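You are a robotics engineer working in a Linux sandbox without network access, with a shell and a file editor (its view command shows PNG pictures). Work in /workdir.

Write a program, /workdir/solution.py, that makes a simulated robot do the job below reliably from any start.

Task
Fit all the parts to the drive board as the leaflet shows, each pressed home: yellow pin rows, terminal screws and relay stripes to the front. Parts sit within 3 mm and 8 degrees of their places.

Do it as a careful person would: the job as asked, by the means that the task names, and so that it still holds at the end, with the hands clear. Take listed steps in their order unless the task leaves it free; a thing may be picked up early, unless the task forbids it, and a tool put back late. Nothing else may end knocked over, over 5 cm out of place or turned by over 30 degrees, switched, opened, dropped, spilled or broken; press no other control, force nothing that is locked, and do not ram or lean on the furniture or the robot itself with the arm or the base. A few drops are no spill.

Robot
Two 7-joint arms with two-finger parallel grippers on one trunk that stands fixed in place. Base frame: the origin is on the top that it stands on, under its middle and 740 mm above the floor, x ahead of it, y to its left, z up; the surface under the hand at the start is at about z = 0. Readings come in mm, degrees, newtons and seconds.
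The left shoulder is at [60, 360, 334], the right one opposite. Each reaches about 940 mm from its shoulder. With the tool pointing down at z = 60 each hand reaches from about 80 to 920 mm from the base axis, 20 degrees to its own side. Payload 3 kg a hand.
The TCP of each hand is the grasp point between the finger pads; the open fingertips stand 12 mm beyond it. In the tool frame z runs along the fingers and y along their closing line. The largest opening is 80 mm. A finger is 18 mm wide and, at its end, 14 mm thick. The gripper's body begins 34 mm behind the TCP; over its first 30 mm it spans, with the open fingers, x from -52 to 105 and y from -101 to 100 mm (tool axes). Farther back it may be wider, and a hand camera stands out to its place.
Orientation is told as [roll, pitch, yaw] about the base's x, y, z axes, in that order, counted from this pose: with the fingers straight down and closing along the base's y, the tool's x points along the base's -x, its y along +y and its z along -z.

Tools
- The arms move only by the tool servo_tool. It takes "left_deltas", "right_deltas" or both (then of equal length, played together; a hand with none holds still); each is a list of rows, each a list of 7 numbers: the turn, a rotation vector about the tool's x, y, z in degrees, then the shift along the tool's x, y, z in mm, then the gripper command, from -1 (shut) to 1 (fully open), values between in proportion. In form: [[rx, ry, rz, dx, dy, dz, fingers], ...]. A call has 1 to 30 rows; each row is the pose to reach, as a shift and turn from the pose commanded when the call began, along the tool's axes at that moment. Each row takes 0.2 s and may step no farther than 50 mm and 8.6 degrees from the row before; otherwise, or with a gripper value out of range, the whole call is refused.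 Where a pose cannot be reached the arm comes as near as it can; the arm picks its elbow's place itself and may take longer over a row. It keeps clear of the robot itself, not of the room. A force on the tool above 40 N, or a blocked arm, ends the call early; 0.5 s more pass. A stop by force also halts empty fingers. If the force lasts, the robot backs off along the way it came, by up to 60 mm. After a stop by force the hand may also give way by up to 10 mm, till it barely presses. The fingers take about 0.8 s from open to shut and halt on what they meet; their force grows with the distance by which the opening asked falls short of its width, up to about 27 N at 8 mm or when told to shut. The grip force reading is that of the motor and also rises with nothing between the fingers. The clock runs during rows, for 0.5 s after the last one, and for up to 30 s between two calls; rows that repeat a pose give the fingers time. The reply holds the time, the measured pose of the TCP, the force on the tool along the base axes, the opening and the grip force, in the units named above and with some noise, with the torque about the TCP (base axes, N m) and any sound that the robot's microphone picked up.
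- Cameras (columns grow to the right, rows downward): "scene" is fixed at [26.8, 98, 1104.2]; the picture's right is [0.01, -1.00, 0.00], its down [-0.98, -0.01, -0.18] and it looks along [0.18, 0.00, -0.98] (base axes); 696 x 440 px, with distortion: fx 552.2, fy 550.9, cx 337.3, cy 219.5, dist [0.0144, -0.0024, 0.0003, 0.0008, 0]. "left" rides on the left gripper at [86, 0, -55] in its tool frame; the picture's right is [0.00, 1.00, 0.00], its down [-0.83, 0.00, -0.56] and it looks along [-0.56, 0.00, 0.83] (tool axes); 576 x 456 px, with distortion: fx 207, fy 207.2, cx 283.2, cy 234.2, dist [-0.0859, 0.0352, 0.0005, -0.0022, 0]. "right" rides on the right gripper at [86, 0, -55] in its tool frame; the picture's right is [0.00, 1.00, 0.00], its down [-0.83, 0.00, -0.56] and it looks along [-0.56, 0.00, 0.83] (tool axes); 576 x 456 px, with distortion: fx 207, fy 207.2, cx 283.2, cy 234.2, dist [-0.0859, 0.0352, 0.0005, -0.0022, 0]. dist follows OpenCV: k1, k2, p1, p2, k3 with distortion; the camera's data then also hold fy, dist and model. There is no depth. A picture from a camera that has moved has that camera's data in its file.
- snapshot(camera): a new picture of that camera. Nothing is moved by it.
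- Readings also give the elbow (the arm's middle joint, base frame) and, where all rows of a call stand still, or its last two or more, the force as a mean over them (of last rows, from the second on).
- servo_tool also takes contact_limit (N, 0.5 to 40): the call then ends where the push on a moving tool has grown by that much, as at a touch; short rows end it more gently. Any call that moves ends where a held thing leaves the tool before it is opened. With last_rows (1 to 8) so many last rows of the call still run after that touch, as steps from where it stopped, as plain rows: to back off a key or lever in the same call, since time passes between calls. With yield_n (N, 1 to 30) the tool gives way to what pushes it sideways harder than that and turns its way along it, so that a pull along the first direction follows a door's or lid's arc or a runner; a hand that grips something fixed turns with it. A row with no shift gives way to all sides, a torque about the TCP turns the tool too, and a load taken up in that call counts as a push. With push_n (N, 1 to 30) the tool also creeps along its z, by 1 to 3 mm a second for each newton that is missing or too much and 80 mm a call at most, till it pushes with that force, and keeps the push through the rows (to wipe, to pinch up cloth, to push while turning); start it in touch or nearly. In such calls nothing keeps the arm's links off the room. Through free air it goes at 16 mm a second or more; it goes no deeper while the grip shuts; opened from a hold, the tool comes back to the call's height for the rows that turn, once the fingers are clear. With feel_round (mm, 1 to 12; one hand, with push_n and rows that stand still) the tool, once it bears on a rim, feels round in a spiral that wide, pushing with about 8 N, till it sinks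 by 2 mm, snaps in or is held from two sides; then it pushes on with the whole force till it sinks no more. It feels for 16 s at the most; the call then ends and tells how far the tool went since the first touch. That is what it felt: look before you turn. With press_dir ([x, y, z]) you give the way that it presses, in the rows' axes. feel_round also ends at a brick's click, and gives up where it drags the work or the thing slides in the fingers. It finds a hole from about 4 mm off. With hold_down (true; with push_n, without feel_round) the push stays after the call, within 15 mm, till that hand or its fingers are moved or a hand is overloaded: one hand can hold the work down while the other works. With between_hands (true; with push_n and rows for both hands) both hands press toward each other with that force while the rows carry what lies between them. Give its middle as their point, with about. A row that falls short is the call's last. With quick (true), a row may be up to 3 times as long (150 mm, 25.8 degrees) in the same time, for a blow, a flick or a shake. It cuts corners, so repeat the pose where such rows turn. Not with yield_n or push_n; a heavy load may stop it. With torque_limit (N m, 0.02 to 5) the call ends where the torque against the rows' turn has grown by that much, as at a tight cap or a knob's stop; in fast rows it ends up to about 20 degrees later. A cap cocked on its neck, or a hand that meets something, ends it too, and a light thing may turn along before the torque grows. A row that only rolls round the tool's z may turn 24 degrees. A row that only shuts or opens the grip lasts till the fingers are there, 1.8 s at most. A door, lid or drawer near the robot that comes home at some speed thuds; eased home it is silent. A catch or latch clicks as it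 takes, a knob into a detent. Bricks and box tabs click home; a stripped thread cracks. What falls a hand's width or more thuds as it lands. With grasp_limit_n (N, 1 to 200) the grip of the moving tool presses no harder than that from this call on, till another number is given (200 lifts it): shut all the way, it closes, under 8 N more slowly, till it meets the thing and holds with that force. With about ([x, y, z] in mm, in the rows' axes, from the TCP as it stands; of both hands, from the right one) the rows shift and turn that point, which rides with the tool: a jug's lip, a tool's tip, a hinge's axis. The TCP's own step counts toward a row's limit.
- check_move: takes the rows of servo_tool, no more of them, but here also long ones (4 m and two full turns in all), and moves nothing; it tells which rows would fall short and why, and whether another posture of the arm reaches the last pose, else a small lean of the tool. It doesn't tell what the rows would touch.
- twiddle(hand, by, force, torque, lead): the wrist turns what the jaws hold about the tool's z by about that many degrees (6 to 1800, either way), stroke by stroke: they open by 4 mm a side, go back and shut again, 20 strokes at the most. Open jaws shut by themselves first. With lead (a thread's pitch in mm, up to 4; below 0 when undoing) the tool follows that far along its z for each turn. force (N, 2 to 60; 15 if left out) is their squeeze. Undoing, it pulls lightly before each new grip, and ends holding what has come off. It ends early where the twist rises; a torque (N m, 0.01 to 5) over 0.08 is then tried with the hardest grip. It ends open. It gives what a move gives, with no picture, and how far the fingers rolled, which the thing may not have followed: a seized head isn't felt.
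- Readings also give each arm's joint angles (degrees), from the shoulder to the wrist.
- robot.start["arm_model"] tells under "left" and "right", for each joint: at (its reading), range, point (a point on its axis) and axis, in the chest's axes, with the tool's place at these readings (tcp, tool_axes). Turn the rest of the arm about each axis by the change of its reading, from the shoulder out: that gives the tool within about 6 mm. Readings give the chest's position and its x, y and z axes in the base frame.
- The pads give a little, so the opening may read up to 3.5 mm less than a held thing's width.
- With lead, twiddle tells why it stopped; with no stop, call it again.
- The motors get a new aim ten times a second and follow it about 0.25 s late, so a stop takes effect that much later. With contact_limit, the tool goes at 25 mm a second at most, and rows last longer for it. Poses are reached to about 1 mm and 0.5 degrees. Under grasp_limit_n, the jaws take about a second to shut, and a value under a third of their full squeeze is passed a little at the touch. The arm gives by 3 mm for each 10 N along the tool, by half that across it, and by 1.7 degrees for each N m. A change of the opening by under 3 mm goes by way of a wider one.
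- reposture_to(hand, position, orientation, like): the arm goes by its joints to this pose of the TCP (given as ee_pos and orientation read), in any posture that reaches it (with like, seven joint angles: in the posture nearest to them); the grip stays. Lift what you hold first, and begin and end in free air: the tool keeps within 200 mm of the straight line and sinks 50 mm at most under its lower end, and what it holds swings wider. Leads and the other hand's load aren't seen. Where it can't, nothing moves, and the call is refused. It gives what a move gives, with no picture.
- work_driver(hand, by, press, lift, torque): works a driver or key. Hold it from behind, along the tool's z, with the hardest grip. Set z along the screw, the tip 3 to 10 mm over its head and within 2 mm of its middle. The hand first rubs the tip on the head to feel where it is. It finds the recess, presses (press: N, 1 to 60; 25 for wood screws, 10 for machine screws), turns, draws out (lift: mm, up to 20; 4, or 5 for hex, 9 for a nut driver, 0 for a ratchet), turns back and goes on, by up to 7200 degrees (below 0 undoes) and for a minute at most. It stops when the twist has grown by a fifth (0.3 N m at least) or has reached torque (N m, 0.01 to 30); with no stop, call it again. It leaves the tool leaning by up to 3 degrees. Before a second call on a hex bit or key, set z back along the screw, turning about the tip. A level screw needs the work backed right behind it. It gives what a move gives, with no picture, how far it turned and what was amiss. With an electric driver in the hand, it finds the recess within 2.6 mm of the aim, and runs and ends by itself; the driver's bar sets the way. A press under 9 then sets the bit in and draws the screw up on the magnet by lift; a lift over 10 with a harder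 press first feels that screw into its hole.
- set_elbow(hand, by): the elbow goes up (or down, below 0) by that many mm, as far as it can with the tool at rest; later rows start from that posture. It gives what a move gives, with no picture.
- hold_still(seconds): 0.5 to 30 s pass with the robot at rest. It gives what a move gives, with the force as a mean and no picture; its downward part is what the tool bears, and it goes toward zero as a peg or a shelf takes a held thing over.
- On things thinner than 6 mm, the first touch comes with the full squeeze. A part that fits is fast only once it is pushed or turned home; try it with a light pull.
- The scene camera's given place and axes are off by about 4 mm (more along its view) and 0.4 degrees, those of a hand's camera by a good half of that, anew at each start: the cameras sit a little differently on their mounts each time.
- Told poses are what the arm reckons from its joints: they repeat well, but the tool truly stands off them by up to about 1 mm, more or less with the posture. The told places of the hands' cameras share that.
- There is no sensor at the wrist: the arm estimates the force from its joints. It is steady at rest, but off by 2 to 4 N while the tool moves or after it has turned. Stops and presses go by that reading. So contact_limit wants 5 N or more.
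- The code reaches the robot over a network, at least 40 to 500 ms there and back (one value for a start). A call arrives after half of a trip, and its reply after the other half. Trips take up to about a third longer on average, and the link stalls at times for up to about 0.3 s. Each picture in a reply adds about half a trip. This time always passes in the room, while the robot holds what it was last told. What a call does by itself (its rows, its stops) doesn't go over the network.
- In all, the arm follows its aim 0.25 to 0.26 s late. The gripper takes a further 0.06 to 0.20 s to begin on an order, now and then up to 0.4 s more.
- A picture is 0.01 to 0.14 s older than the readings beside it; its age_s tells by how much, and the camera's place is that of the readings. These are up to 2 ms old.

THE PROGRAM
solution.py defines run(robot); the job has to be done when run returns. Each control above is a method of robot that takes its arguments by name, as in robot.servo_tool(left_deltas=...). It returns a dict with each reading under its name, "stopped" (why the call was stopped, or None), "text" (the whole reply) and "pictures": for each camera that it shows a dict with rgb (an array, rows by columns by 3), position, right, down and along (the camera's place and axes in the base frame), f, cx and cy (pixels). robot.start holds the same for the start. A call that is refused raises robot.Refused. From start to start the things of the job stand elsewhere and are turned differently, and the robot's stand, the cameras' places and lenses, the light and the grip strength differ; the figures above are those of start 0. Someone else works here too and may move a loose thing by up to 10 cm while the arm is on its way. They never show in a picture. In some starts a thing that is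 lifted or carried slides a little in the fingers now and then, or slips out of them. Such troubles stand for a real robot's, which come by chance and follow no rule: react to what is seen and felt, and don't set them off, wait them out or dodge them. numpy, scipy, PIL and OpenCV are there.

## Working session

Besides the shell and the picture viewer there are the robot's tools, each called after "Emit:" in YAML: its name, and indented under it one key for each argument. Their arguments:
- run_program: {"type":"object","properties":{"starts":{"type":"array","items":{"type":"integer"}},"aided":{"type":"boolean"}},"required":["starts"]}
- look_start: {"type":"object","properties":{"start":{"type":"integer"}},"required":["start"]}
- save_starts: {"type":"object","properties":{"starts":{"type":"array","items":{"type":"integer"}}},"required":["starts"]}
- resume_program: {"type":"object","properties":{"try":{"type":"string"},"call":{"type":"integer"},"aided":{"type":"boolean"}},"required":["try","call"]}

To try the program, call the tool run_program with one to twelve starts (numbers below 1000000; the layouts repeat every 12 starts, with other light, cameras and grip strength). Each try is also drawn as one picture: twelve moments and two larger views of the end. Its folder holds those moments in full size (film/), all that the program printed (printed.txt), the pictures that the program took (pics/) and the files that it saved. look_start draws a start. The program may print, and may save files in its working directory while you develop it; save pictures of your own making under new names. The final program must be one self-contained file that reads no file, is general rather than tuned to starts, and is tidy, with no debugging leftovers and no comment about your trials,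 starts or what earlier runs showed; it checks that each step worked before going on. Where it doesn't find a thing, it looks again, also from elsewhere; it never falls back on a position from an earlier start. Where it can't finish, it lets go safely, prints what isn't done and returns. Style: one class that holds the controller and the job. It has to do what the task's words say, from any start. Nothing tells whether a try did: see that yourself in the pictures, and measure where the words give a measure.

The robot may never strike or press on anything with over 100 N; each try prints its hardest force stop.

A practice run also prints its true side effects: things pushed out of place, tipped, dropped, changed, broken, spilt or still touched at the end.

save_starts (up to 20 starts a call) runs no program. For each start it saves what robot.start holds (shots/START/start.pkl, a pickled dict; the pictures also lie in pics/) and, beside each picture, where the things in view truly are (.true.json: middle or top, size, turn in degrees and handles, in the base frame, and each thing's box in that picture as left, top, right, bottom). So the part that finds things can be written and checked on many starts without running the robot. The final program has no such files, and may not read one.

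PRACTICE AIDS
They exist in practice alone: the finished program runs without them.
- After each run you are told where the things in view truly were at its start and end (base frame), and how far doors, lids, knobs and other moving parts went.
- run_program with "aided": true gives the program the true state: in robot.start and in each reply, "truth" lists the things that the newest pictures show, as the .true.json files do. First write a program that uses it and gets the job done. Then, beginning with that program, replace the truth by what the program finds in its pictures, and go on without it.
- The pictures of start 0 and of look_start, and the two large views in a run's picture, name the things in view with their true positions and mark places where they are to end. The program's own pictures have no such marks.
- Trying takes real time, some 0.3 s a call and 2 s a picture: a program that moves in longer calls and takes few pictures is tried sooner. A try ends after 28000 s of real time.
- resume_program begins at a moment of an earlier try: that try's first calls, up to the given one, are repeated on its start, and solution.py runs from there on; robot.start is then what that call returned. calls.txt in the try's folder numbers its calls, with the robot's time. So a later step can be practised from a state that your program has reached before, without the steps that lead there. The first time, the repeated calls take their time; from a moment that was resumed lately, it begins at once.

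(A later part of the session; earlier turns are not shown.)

```bash
cd /workdir; ls; wc -l src/*.py
```

```text
a.py
b.py
ba.py
c.py
core.py
dev.py
devwrap.py
dr.py
ds.py
e1.py
e10.py
e11.py
e2.py
e3.py
e4.py
e5.py
e6.py
e7.py
e8.py
e9.py
ed.py
fits.pkl
fs.py
glimpse.pkl
good.pkl
kin.py
l5.txt
l7.txt
lg.py
lt.py
mk.sh
mock.py
motion0.py
mp.py
mv.py
one.py
pics
pl.py
pu.py
reach.py
refits.pkl
runs
sb.sh
sf.py
shots
show.py
sight.pkl
solution.py
src
start0
sv.py
t1.py
t10.py
t11.py
t12.py
t13.py
t14.py
t15.py
t16.py
t17.py
t18.py
t19.py
t2.py
t20.py
t21.py
t22.py
t3.py
t4.py
t5.py
t6.py
t7.py
t8.py
t9.py
top.txt
tr.py
truth.pkl
truthlit.py
v
worlds.pkl
   346 src/a_geometry.py
    83 src/b_camera.py
    92 src/c_board.py
   111 src/d_parts.py
   312 src/e_vision.py
   224 src/f_room.py
   152 src/g_grasps.py
   302 src/h_motion.py
   236 src/i_look.py
   147 src/j_plan.py
   274 src/k_handle.py
  2279 total
```

```bash
cd /workdir; cat src/g_grasps.py src/j_plan.py
```

```text
# ---------------------------------------------------------------- ways to hold a part

HOVER = 30.  # how far over its place a part is taken up or brought in
WEAK = 5.  # the weakness of a grasp that holds a part by a corner or by its pins
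FINGER_CORNERS = np.array([(-9, 0, FINGER_END, 1), (9, 0, FINGER_END, 1)], np.float32)
HAND_CORNERS = np.array([pose @ (*corner * half, 1) for pose, half in zip(*HAND_BODY) for corner in CORNERS], np.float32)


@functools.lru_cache(2)
def grasps_of(name):
    """Poses of the tool in a part's frame that hold it, with the width and the weakness of each.

    Those that are turned alike share a number, their way. The lever is how far the hold is off the part's axis.
    """
    model, found = model_of(name), []
    for side in (shift(model.middle) @ pose for pose in (turn(Z, 90), np.eye(4), turn(X, 90))):
        low, high = (bound(carry(inverse(side), model.corners), 1) for bound in (np.min, np.max))
        cells = plane(turn(X, 90), model.radius, model.radius, .8).reshape(-1, 3)
        over = ((cells[:, None] >= low - .1) & (cells[:, None] < high + .1))[..., ::2].all(-1)
        cells, over = cells[over.any(1)].astype(np.float32), over[over.any(1)]
        faces = np.where(over, np.array([high[:, 1], -low[:, 1]], np.float32)[:, None], -99).max(-1)[:, None]
        for angle in range(0, 360, 5):
            across, _, along = carry(turn(Y, -angle), cells).astype(np.float32).T
            places = plane(shift(0, 0, along.min() + 2) @ turn(X, 90), np.abs(across).max() + 7, 12, 1.)[:, ::2]
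            places = places.reshape(-1, 3).astype(np.float32)
            within = np.minimum(9 - np.abs(across - places[:, :1]), FINGER_END - along + places[:, 2:])
            reach = np.where(within > -1.5, faces, -99).max(-1)
            touch = np.clip(within / 2 + .25, 0, 1) * ((faces > reach[..., None] - 1).all(0) & (along > places[:, 2:] - 6))
            firm = touch.sum(1) > 4
            places, reach, touch = places[firm], reach[:, firm], touch[firm]
            places[:, 1] = (reach[0] - reach[1]) / 2
            lever = np.linalg.norm(carry(side, touch @ cells / touch.sum(1)[:, None])[:, :2], axis=1)
            for flip in (0, 180):
                poses = np.tile(turn(Z, flip), (len(places), 1, 1))
                poses[:, :3, 3] = places
                found.append(dict(poses=side @ turn(Y, angle) @ poses, width=reach.sum(0), lever=lever,
                                  weakness=15 / np.sqrt(touch.sum(1)), way=np.full(len(places), len(found))))
    return Record(**{key: np.concatenate([some[key] for some in found]).astype(np.float32) for key in found[0]})


@functools.cache
def landings_of(name):
    """Ways to set a part down: the direction that is up when it is let go, and the one when it has come to rest."""
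    model = model_of(name)
    corners = model.corners.reshape(-1, 3) - model.centre

    def settled(up):
        for _ in range(60):
            ups = unit(up + .03 * SIGHTS)
            up = ups[(ups @ corners.T).min(1).argmax()]
        return (model.rests @ up).argmax()

    landings = [(up, up) for index, up in enumerate(model.rests)
                if all(settled(unit(up + .1 * way)) == index for way in (X, Y, Z, -X, -Y, -Z))]
    for axis in (X, Y, -X, -Y):
        ups = [turn(axis, angle)[2, :3] for angle in range(0, 140, 5)]
        ends = [settled(up) for up in ups]
        landings += [(ups[k - 2], model.rests[ends[k - 2]]) for k in range(4, len(ups))
                     if ends[k - 4] == ends[k - 1] != ends[k]]
    return sorted(landings, key=lambda landing: -landing[0][2] - 2 * landing[1][2])


def site_of(model, pose, obstacles, in_socket=False, skew=0):
    """A place of a part, with the cost of each grasp there as far as it is known.

    With a skew, the grasps are turned about the upright by that angle and take the part by its corners.
    """
    grasps, corners = grasps_of(model.name), carry(pose, model.corners.reshape(-1, 3))
    pose = about(carry(pose, model.centre), turn(Z, skew)) @ pose
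    ups = np.einsum('i,nij->nj', pose[2].astype(np.float32), grasps.poses)
    usable = (ups[:, 2] < -.33) & ((FINGER_CORNERS @ ups.T).min(0) > corners[:, 2].min() - 1)
    usable[usable] = (HAND_CORNERS @ ups[usable].T).min(0) > 0
    costs = (np.arccos(np.clip(-ups[:, 2], -1, 1)) / .8) ** 2 + grasps.lever / (4 if in_socket else 30) + abs(skew) / 30
    return Record(pose=pose, corners=corners, obstacles=within_reach(obstacles, pose[:3, 3], 230), grasps=grasps,
                  costs=np.where(usable, costs, np.inf).astype(np.float16), openings=np.zeros(len(costs), np.float16),
                  in_socket=in_socket, skew=skew, strains={})


def finger_gap(tools, openings, obstacles):
    """For N poses of the tool, each with its own opening, the gap between the fingers and some boxes."""
    poses, halves = finger_boxes(0)
    poses = np.tile(poses, (len(tools), 1, 1, 1))
    poses[..., 1, 3] += np.sign(poses[..., 1, 3]) * openings[:, None] / 2
    return box_gap(tools[:, None] @ poses, halves, obstacles, 3)


def check_room(site, index):
    """Adds the want of room to the costs of some grasps at a site, and chooses how far the fingers open."""
    tools = site.pose @ site.grasps.poses[index]
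    near, raised = within_reach(site.obstacles, site.pose[:3, 3], 110), shift(0, 0, 3) @ tools

    def cost(gap, least, ample, weight):
        return np.where(gap < least, np.inf, weight * np.maximum(1 - gap / ample, 0) ** 2)

    spans = 2 * np.abs(site.corners @ tools[:, :3, 1].T - dot(tools[:, :3, 1], tools[:, :3, 3])).max(0)
    openings = spans + np.array([(7, 5) if site.in_socket else (11, 7, 4)]).T
    open_costs = [cost(finger_gap(raised, opening, near), .6, 3, 4) + .5 * k ** 2 for k, opening in enumerate(openings)]
    site.openings[index] = np.choose(np.argmin(open_costs, 0), openings)
    body = tool_gap(tools, HAND_BODY, site.obstacles, 12)
    site.costs[index] += (np.min(open_costs, 0) + cost(body, .3, 12, 3) + cost(body, .3, 2.5, 6)
                          + cost(finger_gap(tools, site.grasps.width[index] - 3 * site.in_socket, near), .1, 3, .5))


def approach(site, index):
    """The tool's pose over a site and at it."""
    tool = site.pose @ site.grasps.poses[index]
    tool[:3, :3] = Rotation.from_matrix(tool[:3, :3]).as_matrix()
    return shift(HOVER * unit(Z - tool[:3, 1] * tool[2, 1])) @ tool, tool


def tools_at(point, angles):
    """N poses of the tool at a point, from their yaw, pitch and roll."""
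    tools = np.tile(shift(point), (len(angles), 1, 1))
    tools[:, :3, :3] = Rotation.from_euler('ZYX', angles, degrees=True).as_matrix()
    return tools @ DOWN


def strokes_for(thing, push, obstacles, angles, random):
    """Ways to push a part along with one fingertip: the cost, the tool's first pose and the opening, the best first.

    The search starts from some angles of the tool.
    """
    model, way, obstacles = thing.model, unit(push), within_reach(obstacles, thing.middle, 230)
    frame = shift(carry(thing.pose, model.centre)) @ leaning(X, way)
    cells = plane(frame @ shift(-40, 0, 0) @ turn(Y, 90), model.radius, model.radius, 1.).reshape(-1, 3)
    cells = cells[np.isfinite(ray_reach(cells, way + 0 * cells, placed(thing.pose, model.blocks)))]

    def rated(trials, stages):
        """A trial is a row of the tool's angles, the fingertip's place, and the opening, signed for the finger."""
        tools, tips, openings = tools_at(0, trials[:, :3]), carry(frame, trials[:, 3:6]), np.abs(trials[:, 6])
        axes, sideways = tools[:, :3, :3], np.copysign(openings / 2 + 7, trials[:, 6])
        tools[:, :3, 3] = tips - axes[..., 2] * FINGER_END - axes[..., 1] * sideways[:, None]
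        met = np.less(*ray_spans((cells - tips[:, None]) @ axes, (way @ axes)[:, None], (-8, -6, -20), (8, 6, -1)))
        aside = np.linalg.norm(met @ carry(inverse(frame), cells)[:, 1:], axis=1) / (met.sum(1) + 1e-9)
        slightness, askew = 15 / np.sqrt(met.sum(1) + 1) + aside / 2, 1 - np.abs(way @ axes)[:, :2].max(1)
        track = [shift(share * push) @ tools for share in np.linspace(0, 1, stages)]
        fingers = np.min([finger_gap(stage, openings, obstacles) for stage in track], 0)
        body = np.min([tool_gap(stage, HAND_BODY, obstacles, 12) for stage in track], 0)
        faults = np.maximum((.6 - fingers, 1.5 - body, 2.5 - finger_gap(tools, openings, thing.boxes), 40 * (askew - .3),
                             (1 - met.sum(1) / 2) * np.linalg.norm(trials[:, 4:6], axis=1) / 4), 0).sum(0)
        costs = np.where(faults < .1, slightness + 30 * askew + 3 * (1 - body / 12) ** 2, np.inf)
        return faults + np.maximum(slightness, 4) / 20, costs, tools, openings

    low, high = np.array([(-999, -55, -40, -model.radius - 14, -12, -10, -79), (999, 55, 40, -10, 12, 10, 79)])
    best = np.c_[random.choice(angles, 120), random.uniform(low, high, (120, 7))[:, 3:]]
    for spread in np.geomspace(3, .3, 30):
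        steps = random.normal(size=(len(best), 8, 7)) * spread * (3, 2, 2, 1, 1, 1, 8) * np.linspace(0, 1, 8)[:, None]
        trials = np.clip(best[:, None] + steps, low, high)
        best = trials[range(len(best)), rated(trials.reshape(-1, 7), 1)[0].reshape(len(best), -1).argmin(1)]
    return sorted((stroke for stroke in zip(*rated(best, 8)[1:]) if stroke[0] < np.inf), key=lambda stroke: stroke[0])

    # ------------------------------------------------------------ planning

    def strain_of(self, arm, poses):
        """The least strain with which an arm can come from free air and pass through some poses.

        It is raised where the arm has had a setback.
        """
        joints, strains = self.postures_for(arm, poses)
        least = strains.min(initial=np.inf)
        if 100 < least < np.inf:
            ways = self.ways_out(arm, poses[0], joints, winding=1)
            if not any(len(self.postures_for(arm, [*way[::-1], *poses[1:]])[1]) for way in ways):
                return np.inf
        return least + 150 * sum(np.less(difference(poses[0], pose), (15, 4)).all() for pose in arm.mishaps)

    def arm_cost(self, site, arm, index):
        """What a grasp at a site costs an arm. A way that neither arm can manage is struck off there."""
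        way = site.grasps.way[index]
        if (arm.name, way) not in site.strains:
            site.strains[arm.name, way] = self.strain_of(arm, approach(site, index))
            if all(site.strains.get((hand, way)) == np.inf for hand in HANDS):
                site.costs[site.grasps.way == way] = np.inf
        return max(site.strains[arm.name, way] - 35, 0) / 35

    def transfer(self, start, goals, limit):
        """The best arm and grasp to take a part from a site to one of some others; None if it costs over the limit."""
        grasps, best = start.grasps, None
        for goal in goals:
            base = grasps.weakness + np.float32(np.dot(difference(start.pose, goal.pose), (1 / 150, 1 / 400)))
            left = np.flatnonzero(base + start.costs + goal.costs < limit)
            sites = (goal, start) if goal.in_socket else (start, goal)
            while len(left):
                costs = base[left] + start.costs[left] + goal.costs[left]
                left = left[np.argsort(costs)][:(costs < limit).sum()]
                if not len(left):
                    break
                unchecked = [site for site in sites if not site.openings[left[0]]]
                if unchecked:
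                    check_room(unchecked[0], left[unchecked[0].openings[left] == 0][:250])
                    continue
                for arm in self.arms_for(start.pose[:3, 3]):
                    cost = costs.min() + .3 * (arm is not self.arm)
                    for site in sites:
                        cost += self.arm_cost(site, arm, left[0]) if cost < limit else 0
                    if cost < limit:
                        best, limit = Record(arm=arm, start=start, goal=goal, index=left[0], cost=cost), cost - .2
                left = left[grasps.way[left] != grasps.way[left[0]]]
        return best

    def bare_spots(self, thing, near, count):
        """So many roomy spots on the table and on each pad, not far from a point."""
        others = [other.boxes for other in self.things if other is not thing]
        spots, obstacles = [], joined(taller(self.obstacles(thing), PAD_HEIGHT + 1), *others)
        for level in self.bare:
            room = sphere_gaps(level * (1, 1, 0) + 15 * Z, 0, obstacles).min(-1)
            worth = np.where(room > 40, np.minimum(room, 120) - .15 * np.linalg.norm(level - near, axis=1), -np.inf)
            for _ in range(count):
                if worth.max(initial=-np.inf) > -np.inf:
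                    spots.append(level[worth.argmax()])
                    apart = 70 / np.sqrt(count) if spots[-1][2] else 80
                    worth[np.linalg.norm(level - spots[-1], axis=1) < apart] = -np.inf
        return spots

    def stops(self, thing, near, count):
        """So many places for each way to set a part down: its pose when it is let go and when it has come to rest."""
        model, spots, stops = thing.model, self.bare_spots(thing, near, count // 9), []
        as_it_lies = thing.pose[2, :3], max(model.rests, key=lambda up: up @ thing.pose[2, :3])
        for landing in landings_of(model.name) + [as_it_lies] * bool(np.dot(*as_it_lies) < .99):
            poses = [leaning(landing[1], Z) @ leaning(up, landing[1]) @ shift(-model.middle) for up in landing]
            poses = [shift(0, 0, -carry(pose, model.corners)[..., 2].min()) @ pose for pose in poses]
            yaws = self.random.uniform(0, 360) + 137.5 * np.arange(count)  # the golden angle spreads them evenly
            stops += [shift(spots[k * len(spots) // count]) @ turn(Z, yaw) @ poses for k, yaw in enumerate(yaws) if spots]
        return stops

    def plan(self, thing, socket, places=27, counts=(1, 2, 3), skews=(0,)):
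        """The next move of a part: into its socket, or else to a stop on its way there. None if there is none."""
        model, obstacles, home = thing.model, self.obstacles(thing), self.home(socket)
        homes = [site_of(model, home @ twin, obstacles, in_socket=True) for twin in model.twins]
        stops, toll = self.stops(thing, home[:3, 3], places), 2 + min(thing.moves, 4)
        site = functools.lru_cache(200)(lambda stop, at_rest: site_of(model, stops[stop][at_rest], obstacles))

        def least_cost(pose):
            return toll + (1.5 if pose[2, 2] > .7 else 6 if pose[2, 2] > -.7 else 15)

        def best_move(start, count, turned, limit):
            """The first move of a good way with up to so many stops; at the first one it is turned, or not."""
            best = None if start.skew else self.transfer(start, homes, min(limit, 16))
            for stop, (_, pose) in enumerate(stops if count else ()):
                limit = min(limit, .85 * best.cost) if best else limit
                suits = {True: pose[2, 2] > start.pose[2, 2] + .4, False: pose[2, :3] @ start.pose[2, :3] > .75}
                if suits.get(turned, any(suits.values())) and limit > least_cost(pose) + 1:
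                    move = self.transfer(start, [site(stop, 0)], min(limit - least_cost(pose), 20))
                    if move and move.cost + onward(stop, count - 1) < limit:
                        best, move.cost = move, move.cost + onward(stop, count - 1)
            return best

        @functools.cache
        def onward(stop, count):
            move = best_move(site(stop, 1), count, True, 50)
            return toll + difference(*stops[stop])[1] / 20 + (move.cost if move else np.inf)

        starts = [site_of(model, thing.pose, obstacles, skew=skew) for skew in skews]
        starts = [start for start in starts if self.transfer(start, [start], 40)]
        moves = (best_move(start, count, False if start.skew else None, 60) for count in counts for start in starts)
        return next(filter(None, moves), None)

    def hold_cost(self, model, pose, obstacles, limit):
        """What it costs to take a part up and set it down again at a pose, up to a limit."""
        site = site_of(model, pose, obstacles)
        move = self.transfer(site, [site], limit)
        return move.cost if move else limit

    def pushes_for(self, thing, length, limit):
        """Shifts of a length along the ground after which taking a part up costs less than a limit, the best first."""
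        obstacles, found = self.obstacles(thing), []
        for angle in range(0, 360, 15):
            push = length * turn(Z, angle)[:3, 0]
            track = np.array([shift(share * push) @ thing.pose for share in np.linspace(0, 1, length // 5)])
            gaps = tool_gap(shift(0, 0, 2) @ track, thing.model.blocks, obstacles)
            levels = ground_under(track[:, :3, :3] @ thing.model.middle + track[:, :3, 3], obstacles)
            if gaps.min() > min(gaps[0], 0) - .5 and np.ptp(levels.clip(0)) < 8:
                cost = self.hold_cost(thing.model, track[-1], obstacles, limit)
                found += [(cost + max(gaps[-1], 2) / 4, push)] if cost < limit else []
        return sorted(found, key=lambda option: option[0])

    def plan_shove(self, thing, limit):
        """A stroke of one fingertip that pushes a part to where it can be taken up. None if there is none."""
        angles = self.random.uniform((-180, -55, -30), (180, 38, 30), (2000, 3))
        tools = tools_at(thing.middle + 12 * Z, angles)
        reachable = (row for row, tool in zip(angles, tools) if any(self.effort(arm, tool) < np.inf for arm in self.arms))
        angles, strokes = list(itertools.islice(reachable, 200)) or angles, []
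        for length in (40, 70, 120):
            for onward, push in (self.pushes_for(thing, length, limit) * 5)[:10]:
                for cost, tool, opening in strokes_for(thing, push, self.obstacles(thing), angles, self.random)[:40]:
                    way = [shift(0, 0, HOVER) @ tool, tool, shift(push) @ tool, shift(push + HOVER * Z) @ tool]
                    strains = [(arm, self.strain_of(arm, way)) for arm in self.arms]
                    strokes += [Record(arm=arm, way=way, opening=opening, push=push, cost=onward + cost + strain / 25)
                                for arm, strain in strains if strain < np.inf]
                if len(strokes) > 40:
                    break
            if strokes:
                break
        return min(strokes, key=lambda stroke: stroke.cost, default=None)

    def home(self, socket):
        return self.board @ shift(socket.x, socket.y, socket.height - socket.depth)
```

```bash
cd /workdir; cat src/k_handle.py
```

```text
    # ------------------------------------------------------------ handling

    def force(self):
        return np.array(self.reading[self.arm.name + '_force'], float)

    def lower(self, goal):
        """Brings the tool gently to a pose, or till it just touches something; tells how far short it is."""
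        back = unit(self.arm.aim[:3, 3] - goal[:3, 3])
        self.slide(*[shift(back * left) @ goal for left in (8, 5.5, 3.5, 2, 1, 0)], step=5, rest=1, contact_limit=9)
        given = (self.tool() - self.arm.aim)[:3, 3] @ back
        if given > .2:
            self.slide(shift(back * (given + .3)) @ self.arm.aim)
        return (self.tool() - goal)[:3, 3] @ back

    def snapped(self):
        return self.last_sound.endswith('snap')

    def push(self, depth):
        """Pushes down by small steps till a part snaps home, the tool has sunk by a depth, or it is stuck.

        A part that has snapped is pressed right down. Then the tool eases off; tells how low it came.
        """
        idle, load, heights = self.force(), np.zeros(3), 2 * [self.tool()[2, 3]]
        give = GIVE * (1 + self.arm.aim[2, 2] ** 2)
        while not self.snapped() and heights[0] - heights[-1] < depth and len(heights) < 25:
            step = shift(*GIVE * load[:2] / 2, -give * np.clip(13 - load[2], 5, 10))
            stopped = self.slide(step @ self.arm.aim, step=.8, rest=2, contact_limit=20)
            load = self.force() - idle
            heights.append(self.tool()[2, 3])
            if stopped or load[2] > (18 if heights[-3] - heights[-1] < .8 else 26):
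                break
        if self.snapped():
            self.slide(shift(0, 0, -give * max(19 - load[2], 4)) @ self.arm.aim, step=.3, rest=2, contact_limit=20)
            load = self.force() - idle
        lowest = self.tool()
        self.slide(shift(0, 0, give * max(load[2] - 1, 0)) @ self.arm.aim, step=2)
        return lowest

    def grip(self, opening):
        self.arm.opening = float(opening)
        self.slide()

    def seen_again(self, view, model, pose, doubt, axes=np.eye(4)):
        """The fit of a part that one view shows near a pose, close to the fingers."""
        middle, fingers = carry(pose, model.middle), placed(self.tool(), finger_boxes(round(self.width() + .5)))
        view = Record(**{**vars(view), 'clear': np.ones_like(view.clear)})
        patches = [patch_of(view, middle, model.radius + 8, joined(self.ground(middle), fingers))]
        return judged(model, aligned(model, pose, patches, COARSE + FINE, doubt, axes), patches)

    def shove(self, thing, stroke):
        hover, start, end, _ = stroke.way
        self.use(stroke.arm)
        self.arm.opening = float(stroke.opening)
        self.go(*stroke.way)
        if self.lower(start) < 2.5:
            self.slide(end, step=4, contact_limit=12)
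            self.slide(shift(-2 * unit(stroke.push)) @ self.arm.aim)
        gone = (self.tool() - start)[:3, 3] @ unit(stroke.push)
        self.slide(shift(0, 0, HOVER) @ self.arm.aim, step=8)
        if gone < 3:
            raise Setback(f'the finger did not get to the {thing.model.name}')
        self.note(thing, shift((gone - 3) * unit(stroke.push)) @ thing.pose)

    def way_off_board(self, thing):
        """The shift that draws a part clear of the board's edge, if it hangs on it or lies under it."""
        corners = carry(inverse(self.board) @ thing.pose, thing.model.corners).reshape(-1, 3)
        middle = carry(inverse(self.board), thing.middle)[:2]
        axis = (np.abs(middle) - BOARD_HALF).argmax()
        overlap = (BOARD_HALF - np.abs(corners[corners[:, 2] < -3, :2])).min(1).max(initial=-np.inf)
        return self.board[:3, axis] * np.sign(middle[axis]) * (overlap + 11 if overlap > -1 else 0)

    def pick(self, thing, move):
        model, grasps = thing.model, move.start.grasps
        hover, tool = approach(move.start, move.index)
        self.use(move.arm)
        self.arm.opening = float(move.start.openings[move.index])
        self.go(hover, tool)
        fit = self.seen_again(self.snapshot(), model, thing.pose, (.01, .01, 5, 2, 2, .01))
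        if difference(fit.pose, thing.pose)[0] > 3 or fit.edges + max(fit.colour, 0) < .5:
            raise Setback(f'the {model.name} has moved')
        if self.lower(shift(0, 0, -1. * (grasps.weakness[move.index] > WEAK)) @ tool) < 2.5:
            self.grip(0)
            if -3.5 < self.width() - grasps.width[move.index] < 1.5 and self.width() > 1.5:
                off = inverse(tool) @ self.tool()
                gripped = tool @ nudge(np.r_[rotation_vector(off), off[:3, 3]] * (0, 1, 0, 1, 0, 1))
                self.arm.held = Record(thing=thing, model=model, move=move, pose=inverse(gripped) @ move.start.pose)
                thing.boxes, self.last_sound = NO_BOXES, ''
                aside = self.way_off_board(thing)
                if aside.any():
                    hover = shift(aside) @ hover
                    self.slide(shift(aside) @ self.arm.aim, step=1)
            else:
                self.grip(move.start.openings[move.index])
        self.slide(hover, step=6)
        if not self.arm.held:
            raise Setback(f'the fingers missed the {model.name}')

    def check_hold(self, view):
        """Sees how the held part sits in the fingers; tells how far it has slid and turned."""
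        held, tool = self.arm.held, self.tool()
        if self.width() < 1.5:
            raise Setback(f'the {held.model.name} has left the fingers')
        sight = unit((carry(held.pose, held.model.middle) - CAMERA[:3, 3]) * (1, 0, 1))
        fit = self.seen_again(view, held.model, tool @ held.pose, (.3, 3, .3, 3, .3, .1), tool @ leaning(Z, sight))
        before, held.pose = held.pose, inverse(tool) @ fit.pose
        return difference(*[pose @ shift(held.model.middle) for pose in (before, held.pose)])

    def board_offset(self, view):
        """How far the board's print is off its place in a view."""
        normal, pull = np.eye(3) / 4, np.zeros(3)
        for spot, ray in find_labels(view, self.board, 3):
            ray = unit(view.pose[:3, :3] @ ray)
            across = np.eye(3) - np.outer(ray, ray)
            miss = across @ (view.pose[:3, 3] - carry(self.board, spot))
            normal, pull = normal + across / (1 + miss @ miss), pull + miss / (1 + miss @ miss)
        return np.linalg.solve(normal, pull)

    def let_go(self, site):
        held, self.arm.held = self.arm.held, None
        self.note(held.thing, site.pose if self.snapped() else self.tool() @ held.pose)
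        self.grip(site.openings[held.move.index])
        held.thing.snapped = self.snapped()
        hover, tool = approach(site, held.move.index)
        self.slide(hover @ inverse(tool) @ self.arm.aim, step=8)

    def set_down(self, site):
        held = self.arm.held
        hover, tool = approach(site, held.move.index)
        self.go(hover, tool)
        self.check_hold(self.snapshot())
        sunk = site.corners[:, 2].min() - carry(tool @ held.pose, held.model.corners)[..., 2].min()
        self.lower(shift(0, 0, sunk + .1) @ tool)
        self.let_go(site)

    def insert(self, site, socket):
        """Feels the held part into its socket."""
        held = self.arm.held
        self.go(*approach(site, held.move.index))
        view = self.snapshot()
        self.check_hold(view)
        home = shift(self.board_offset(view)) @ site.pose
        across = unit(self.arm.aim[:3, 1] * (1, 1, 0))
        for offset in SEARCH:
            over = shift(offset[0] * np.cross(across, Z) + offset[1] * across + (socket.depth + 1.5) * Z)
            over = over @ home @ inverse(held.pose)
            self.slide(shift(0, 0, 2) @ over, step=6, contact_limit=12)
            self.arm.aim = self.tool()
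            self.slide(over, rest=3)
            lowest = self.push(socket.depth + 4)
            if not self.snapped():
                self.check_hold(self.snapshot())
            if self.snapped() or (lowest @ held.pose - home)[2, 3] < socket.depth - 2.2:
                return self.let_go(site)
            self.slide(shift(0, 0, 4) @ self.arm.aim, step=2)
        raise Setback(f'the {held.model.name} does not go into its socket')

    def press(self, thing, socket):
        """Presses a part home with the shut fingertips, and feels how high it stands."""
        model, home = thing.model, self.home(socket)
        top = model.high[(np.maximum(model.low, -model.high)[:, :2] < 6).all(1), 2].max()
        tools = np.array([home @ shift(0, 0, top + FINGER_END) @ turn(Z, yaw) @ DOWN for yaw in range(0, 360, 30)])
        gaps = tool_gap(tools, hand_boxes(0), self.obstacles(thing), 3)
        _, _, arm, tool = min((self.effort(arm, tool) + 60 * (arm is not self.arm) - 40 * gap, number, arm, tool)
                              for number, (arm, (tool, gap)) in enumerate(itertools.product(self.arms, zip(tools, gaps))))
        self.use(arm)
        arm.opening, self.last_sound = 0., ''
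        self.go(shift(0, 0, HOVER) @ tool, tool)
        self.lower(shift(0, 0, max((thing.pose - home)[2, 3], 0) + 2) @ tool)
        proud = (self.push(socket.depth + 5) - tool)[2, 3]
        thing.snapped = self.snapped() or proud < (1.2 if thing.snapped else .5)
        self.note(thing, home if thing.snapped else thing.pose)
        self.slide(shift(0, 0, HOVER) @ tool, step=10)
        if not thing.snapped:
            raise Setback(f'the {model.name} does not go home')

    # ------------------------------------------------------------ the job

    def sits_in(self, thing, socket, height=None):
        """Whether a part stands the right way round in a socket, no higher over its home than a height."""
        home = self.home(socket)
        x, y, z = carry(inverse(home), thing.middle) - thing.model.middle
        return (np.hypot(x, y) < (2.8 if thing.snapped else 1.3) and z < (height or socket.depth - 1)
                and turned_by(thing.model, thing.pose, home) < 10)

    def move_on(self, thing, socket):
        """Carries a part to its socket or to a stop on its way; one that offers no good hold is pushed free first."""
        move = self.plan(thing, socket) or self.plan(thing, socket, 270, counts=(1,)) or self.plan(thing, socket, 54)
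        stroke = None
        if not move:
            stroke = self.plan_shove(thing, self.hold_cost(thing.model, thing.pose, self.obstacles(thing), 47) - 2)
        elif not thing.moves and (thing.setbacks > 1 or move.start.grasps.weakness[move.index] > WEAK):
            stroke = self.plan_shove(thing, 9)
        if stroke:
            return self.shove(thing, stroke)
        move = move or self.plan(thing, socket, skews=(15, -15, 30, -30, 45, -45))
        if not move:
            raise Setback(f'there is no way to take up the {thing.model.name}')
        self.pick(thing, move)
        return self.insert(move.goal, socket) if move.goal.in_socket else self.set_down(move.goal)

    def advance(self, thing, socket):
        """Takes a part one step toward its home in a socket; tells whether it is seen to be there."""
        if not thing.examined:
            self.examine(thing)
        if thing.snapped and self.sits_in(thing, socket, 2):
            return True
        for other in self.things:
            if not other.examined and np.linalg.norm(other.middle - thing.middle) < 35 + other.model.radius:
                with contextlib.suppress(Setback):
                    self.examine(other)
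        if self.sits_in(thing, socket) and thing.presses < 2:
            thing.presses += 1
            self.press(thing, socket)
        else:
            self.move_on(thing, socket)
            thing.moves, thing.presses = thing.moves + 1, 0
        return False

    def recover(self):
        """After a setback, notes that the held part is gone, or puts it back, or at worst down where the hand is."""
        arm = self.arm
        arm.mishaps.append(arm.goal)
        for attempt in range(4):
            with contextlib.suppress(Setback):
                if arm.held:
                    self.slide(rest=3)
                    if self.width() < 1.5:
                        self.forget(arm.held.thing, arm.aim[:3, 3])
                        arm.held = None
                    elif attempt < 3:
                        self.set_down(arm.held.move.start)
                    else:
                        self.slide(shift(0, 0, -arm.aim[2, 3]) @ arm.aim, step=4, contact_limit=9)
                        self.let_go(arm.held.move.start)

    def fill(self, socket):
        """Fits a part to a socket; tells whether that worked."""
        for _ in range(10):
            thing = None
            try:
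                thing = min(self.loose(socket), key=lambda thing: 100 * (thing.setbacks - thing.moves)
                            + np.linalg.norm(thing.middle - self.home(socket)[:3, 3]))
                if self.advance(thing, socket):
                    self.note(thing, self.home(socket), examined=True)
                    return True
            except Setback:
                if not thing:
                    break
                thing.setbacks, thing.examined = thing.setbacks + 1, False
                self.recover()
                if thing.setbacks % 3 == 0 and not self.sits_in(thing, socket):
                    self.doubt(thing)
        return False

    def insist(self, step):
        """Tries a step up to three times; tells whether it worked."""
        for _ in range(3):
            try:
                step()
                return True
            except Setback as setback:
                print(f'Setback: {setback}.')
        return False

    def work(self):
        """Fills the sockets in the leaflet's order, comes back to those that stayed empty, and clears the hands."""
        empty = SOCKETS
        if self.insist(self.survey):
            empty = [socket for socket in empty if not (self.fill(socket) or self.fill(socket))]
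            empty = [socket for socket in empty if not self.fill(socket)]
        self.insist(self.park)
        for socket in empty:
            print(f'Not done: a {socket.name} is not fitted.')
```

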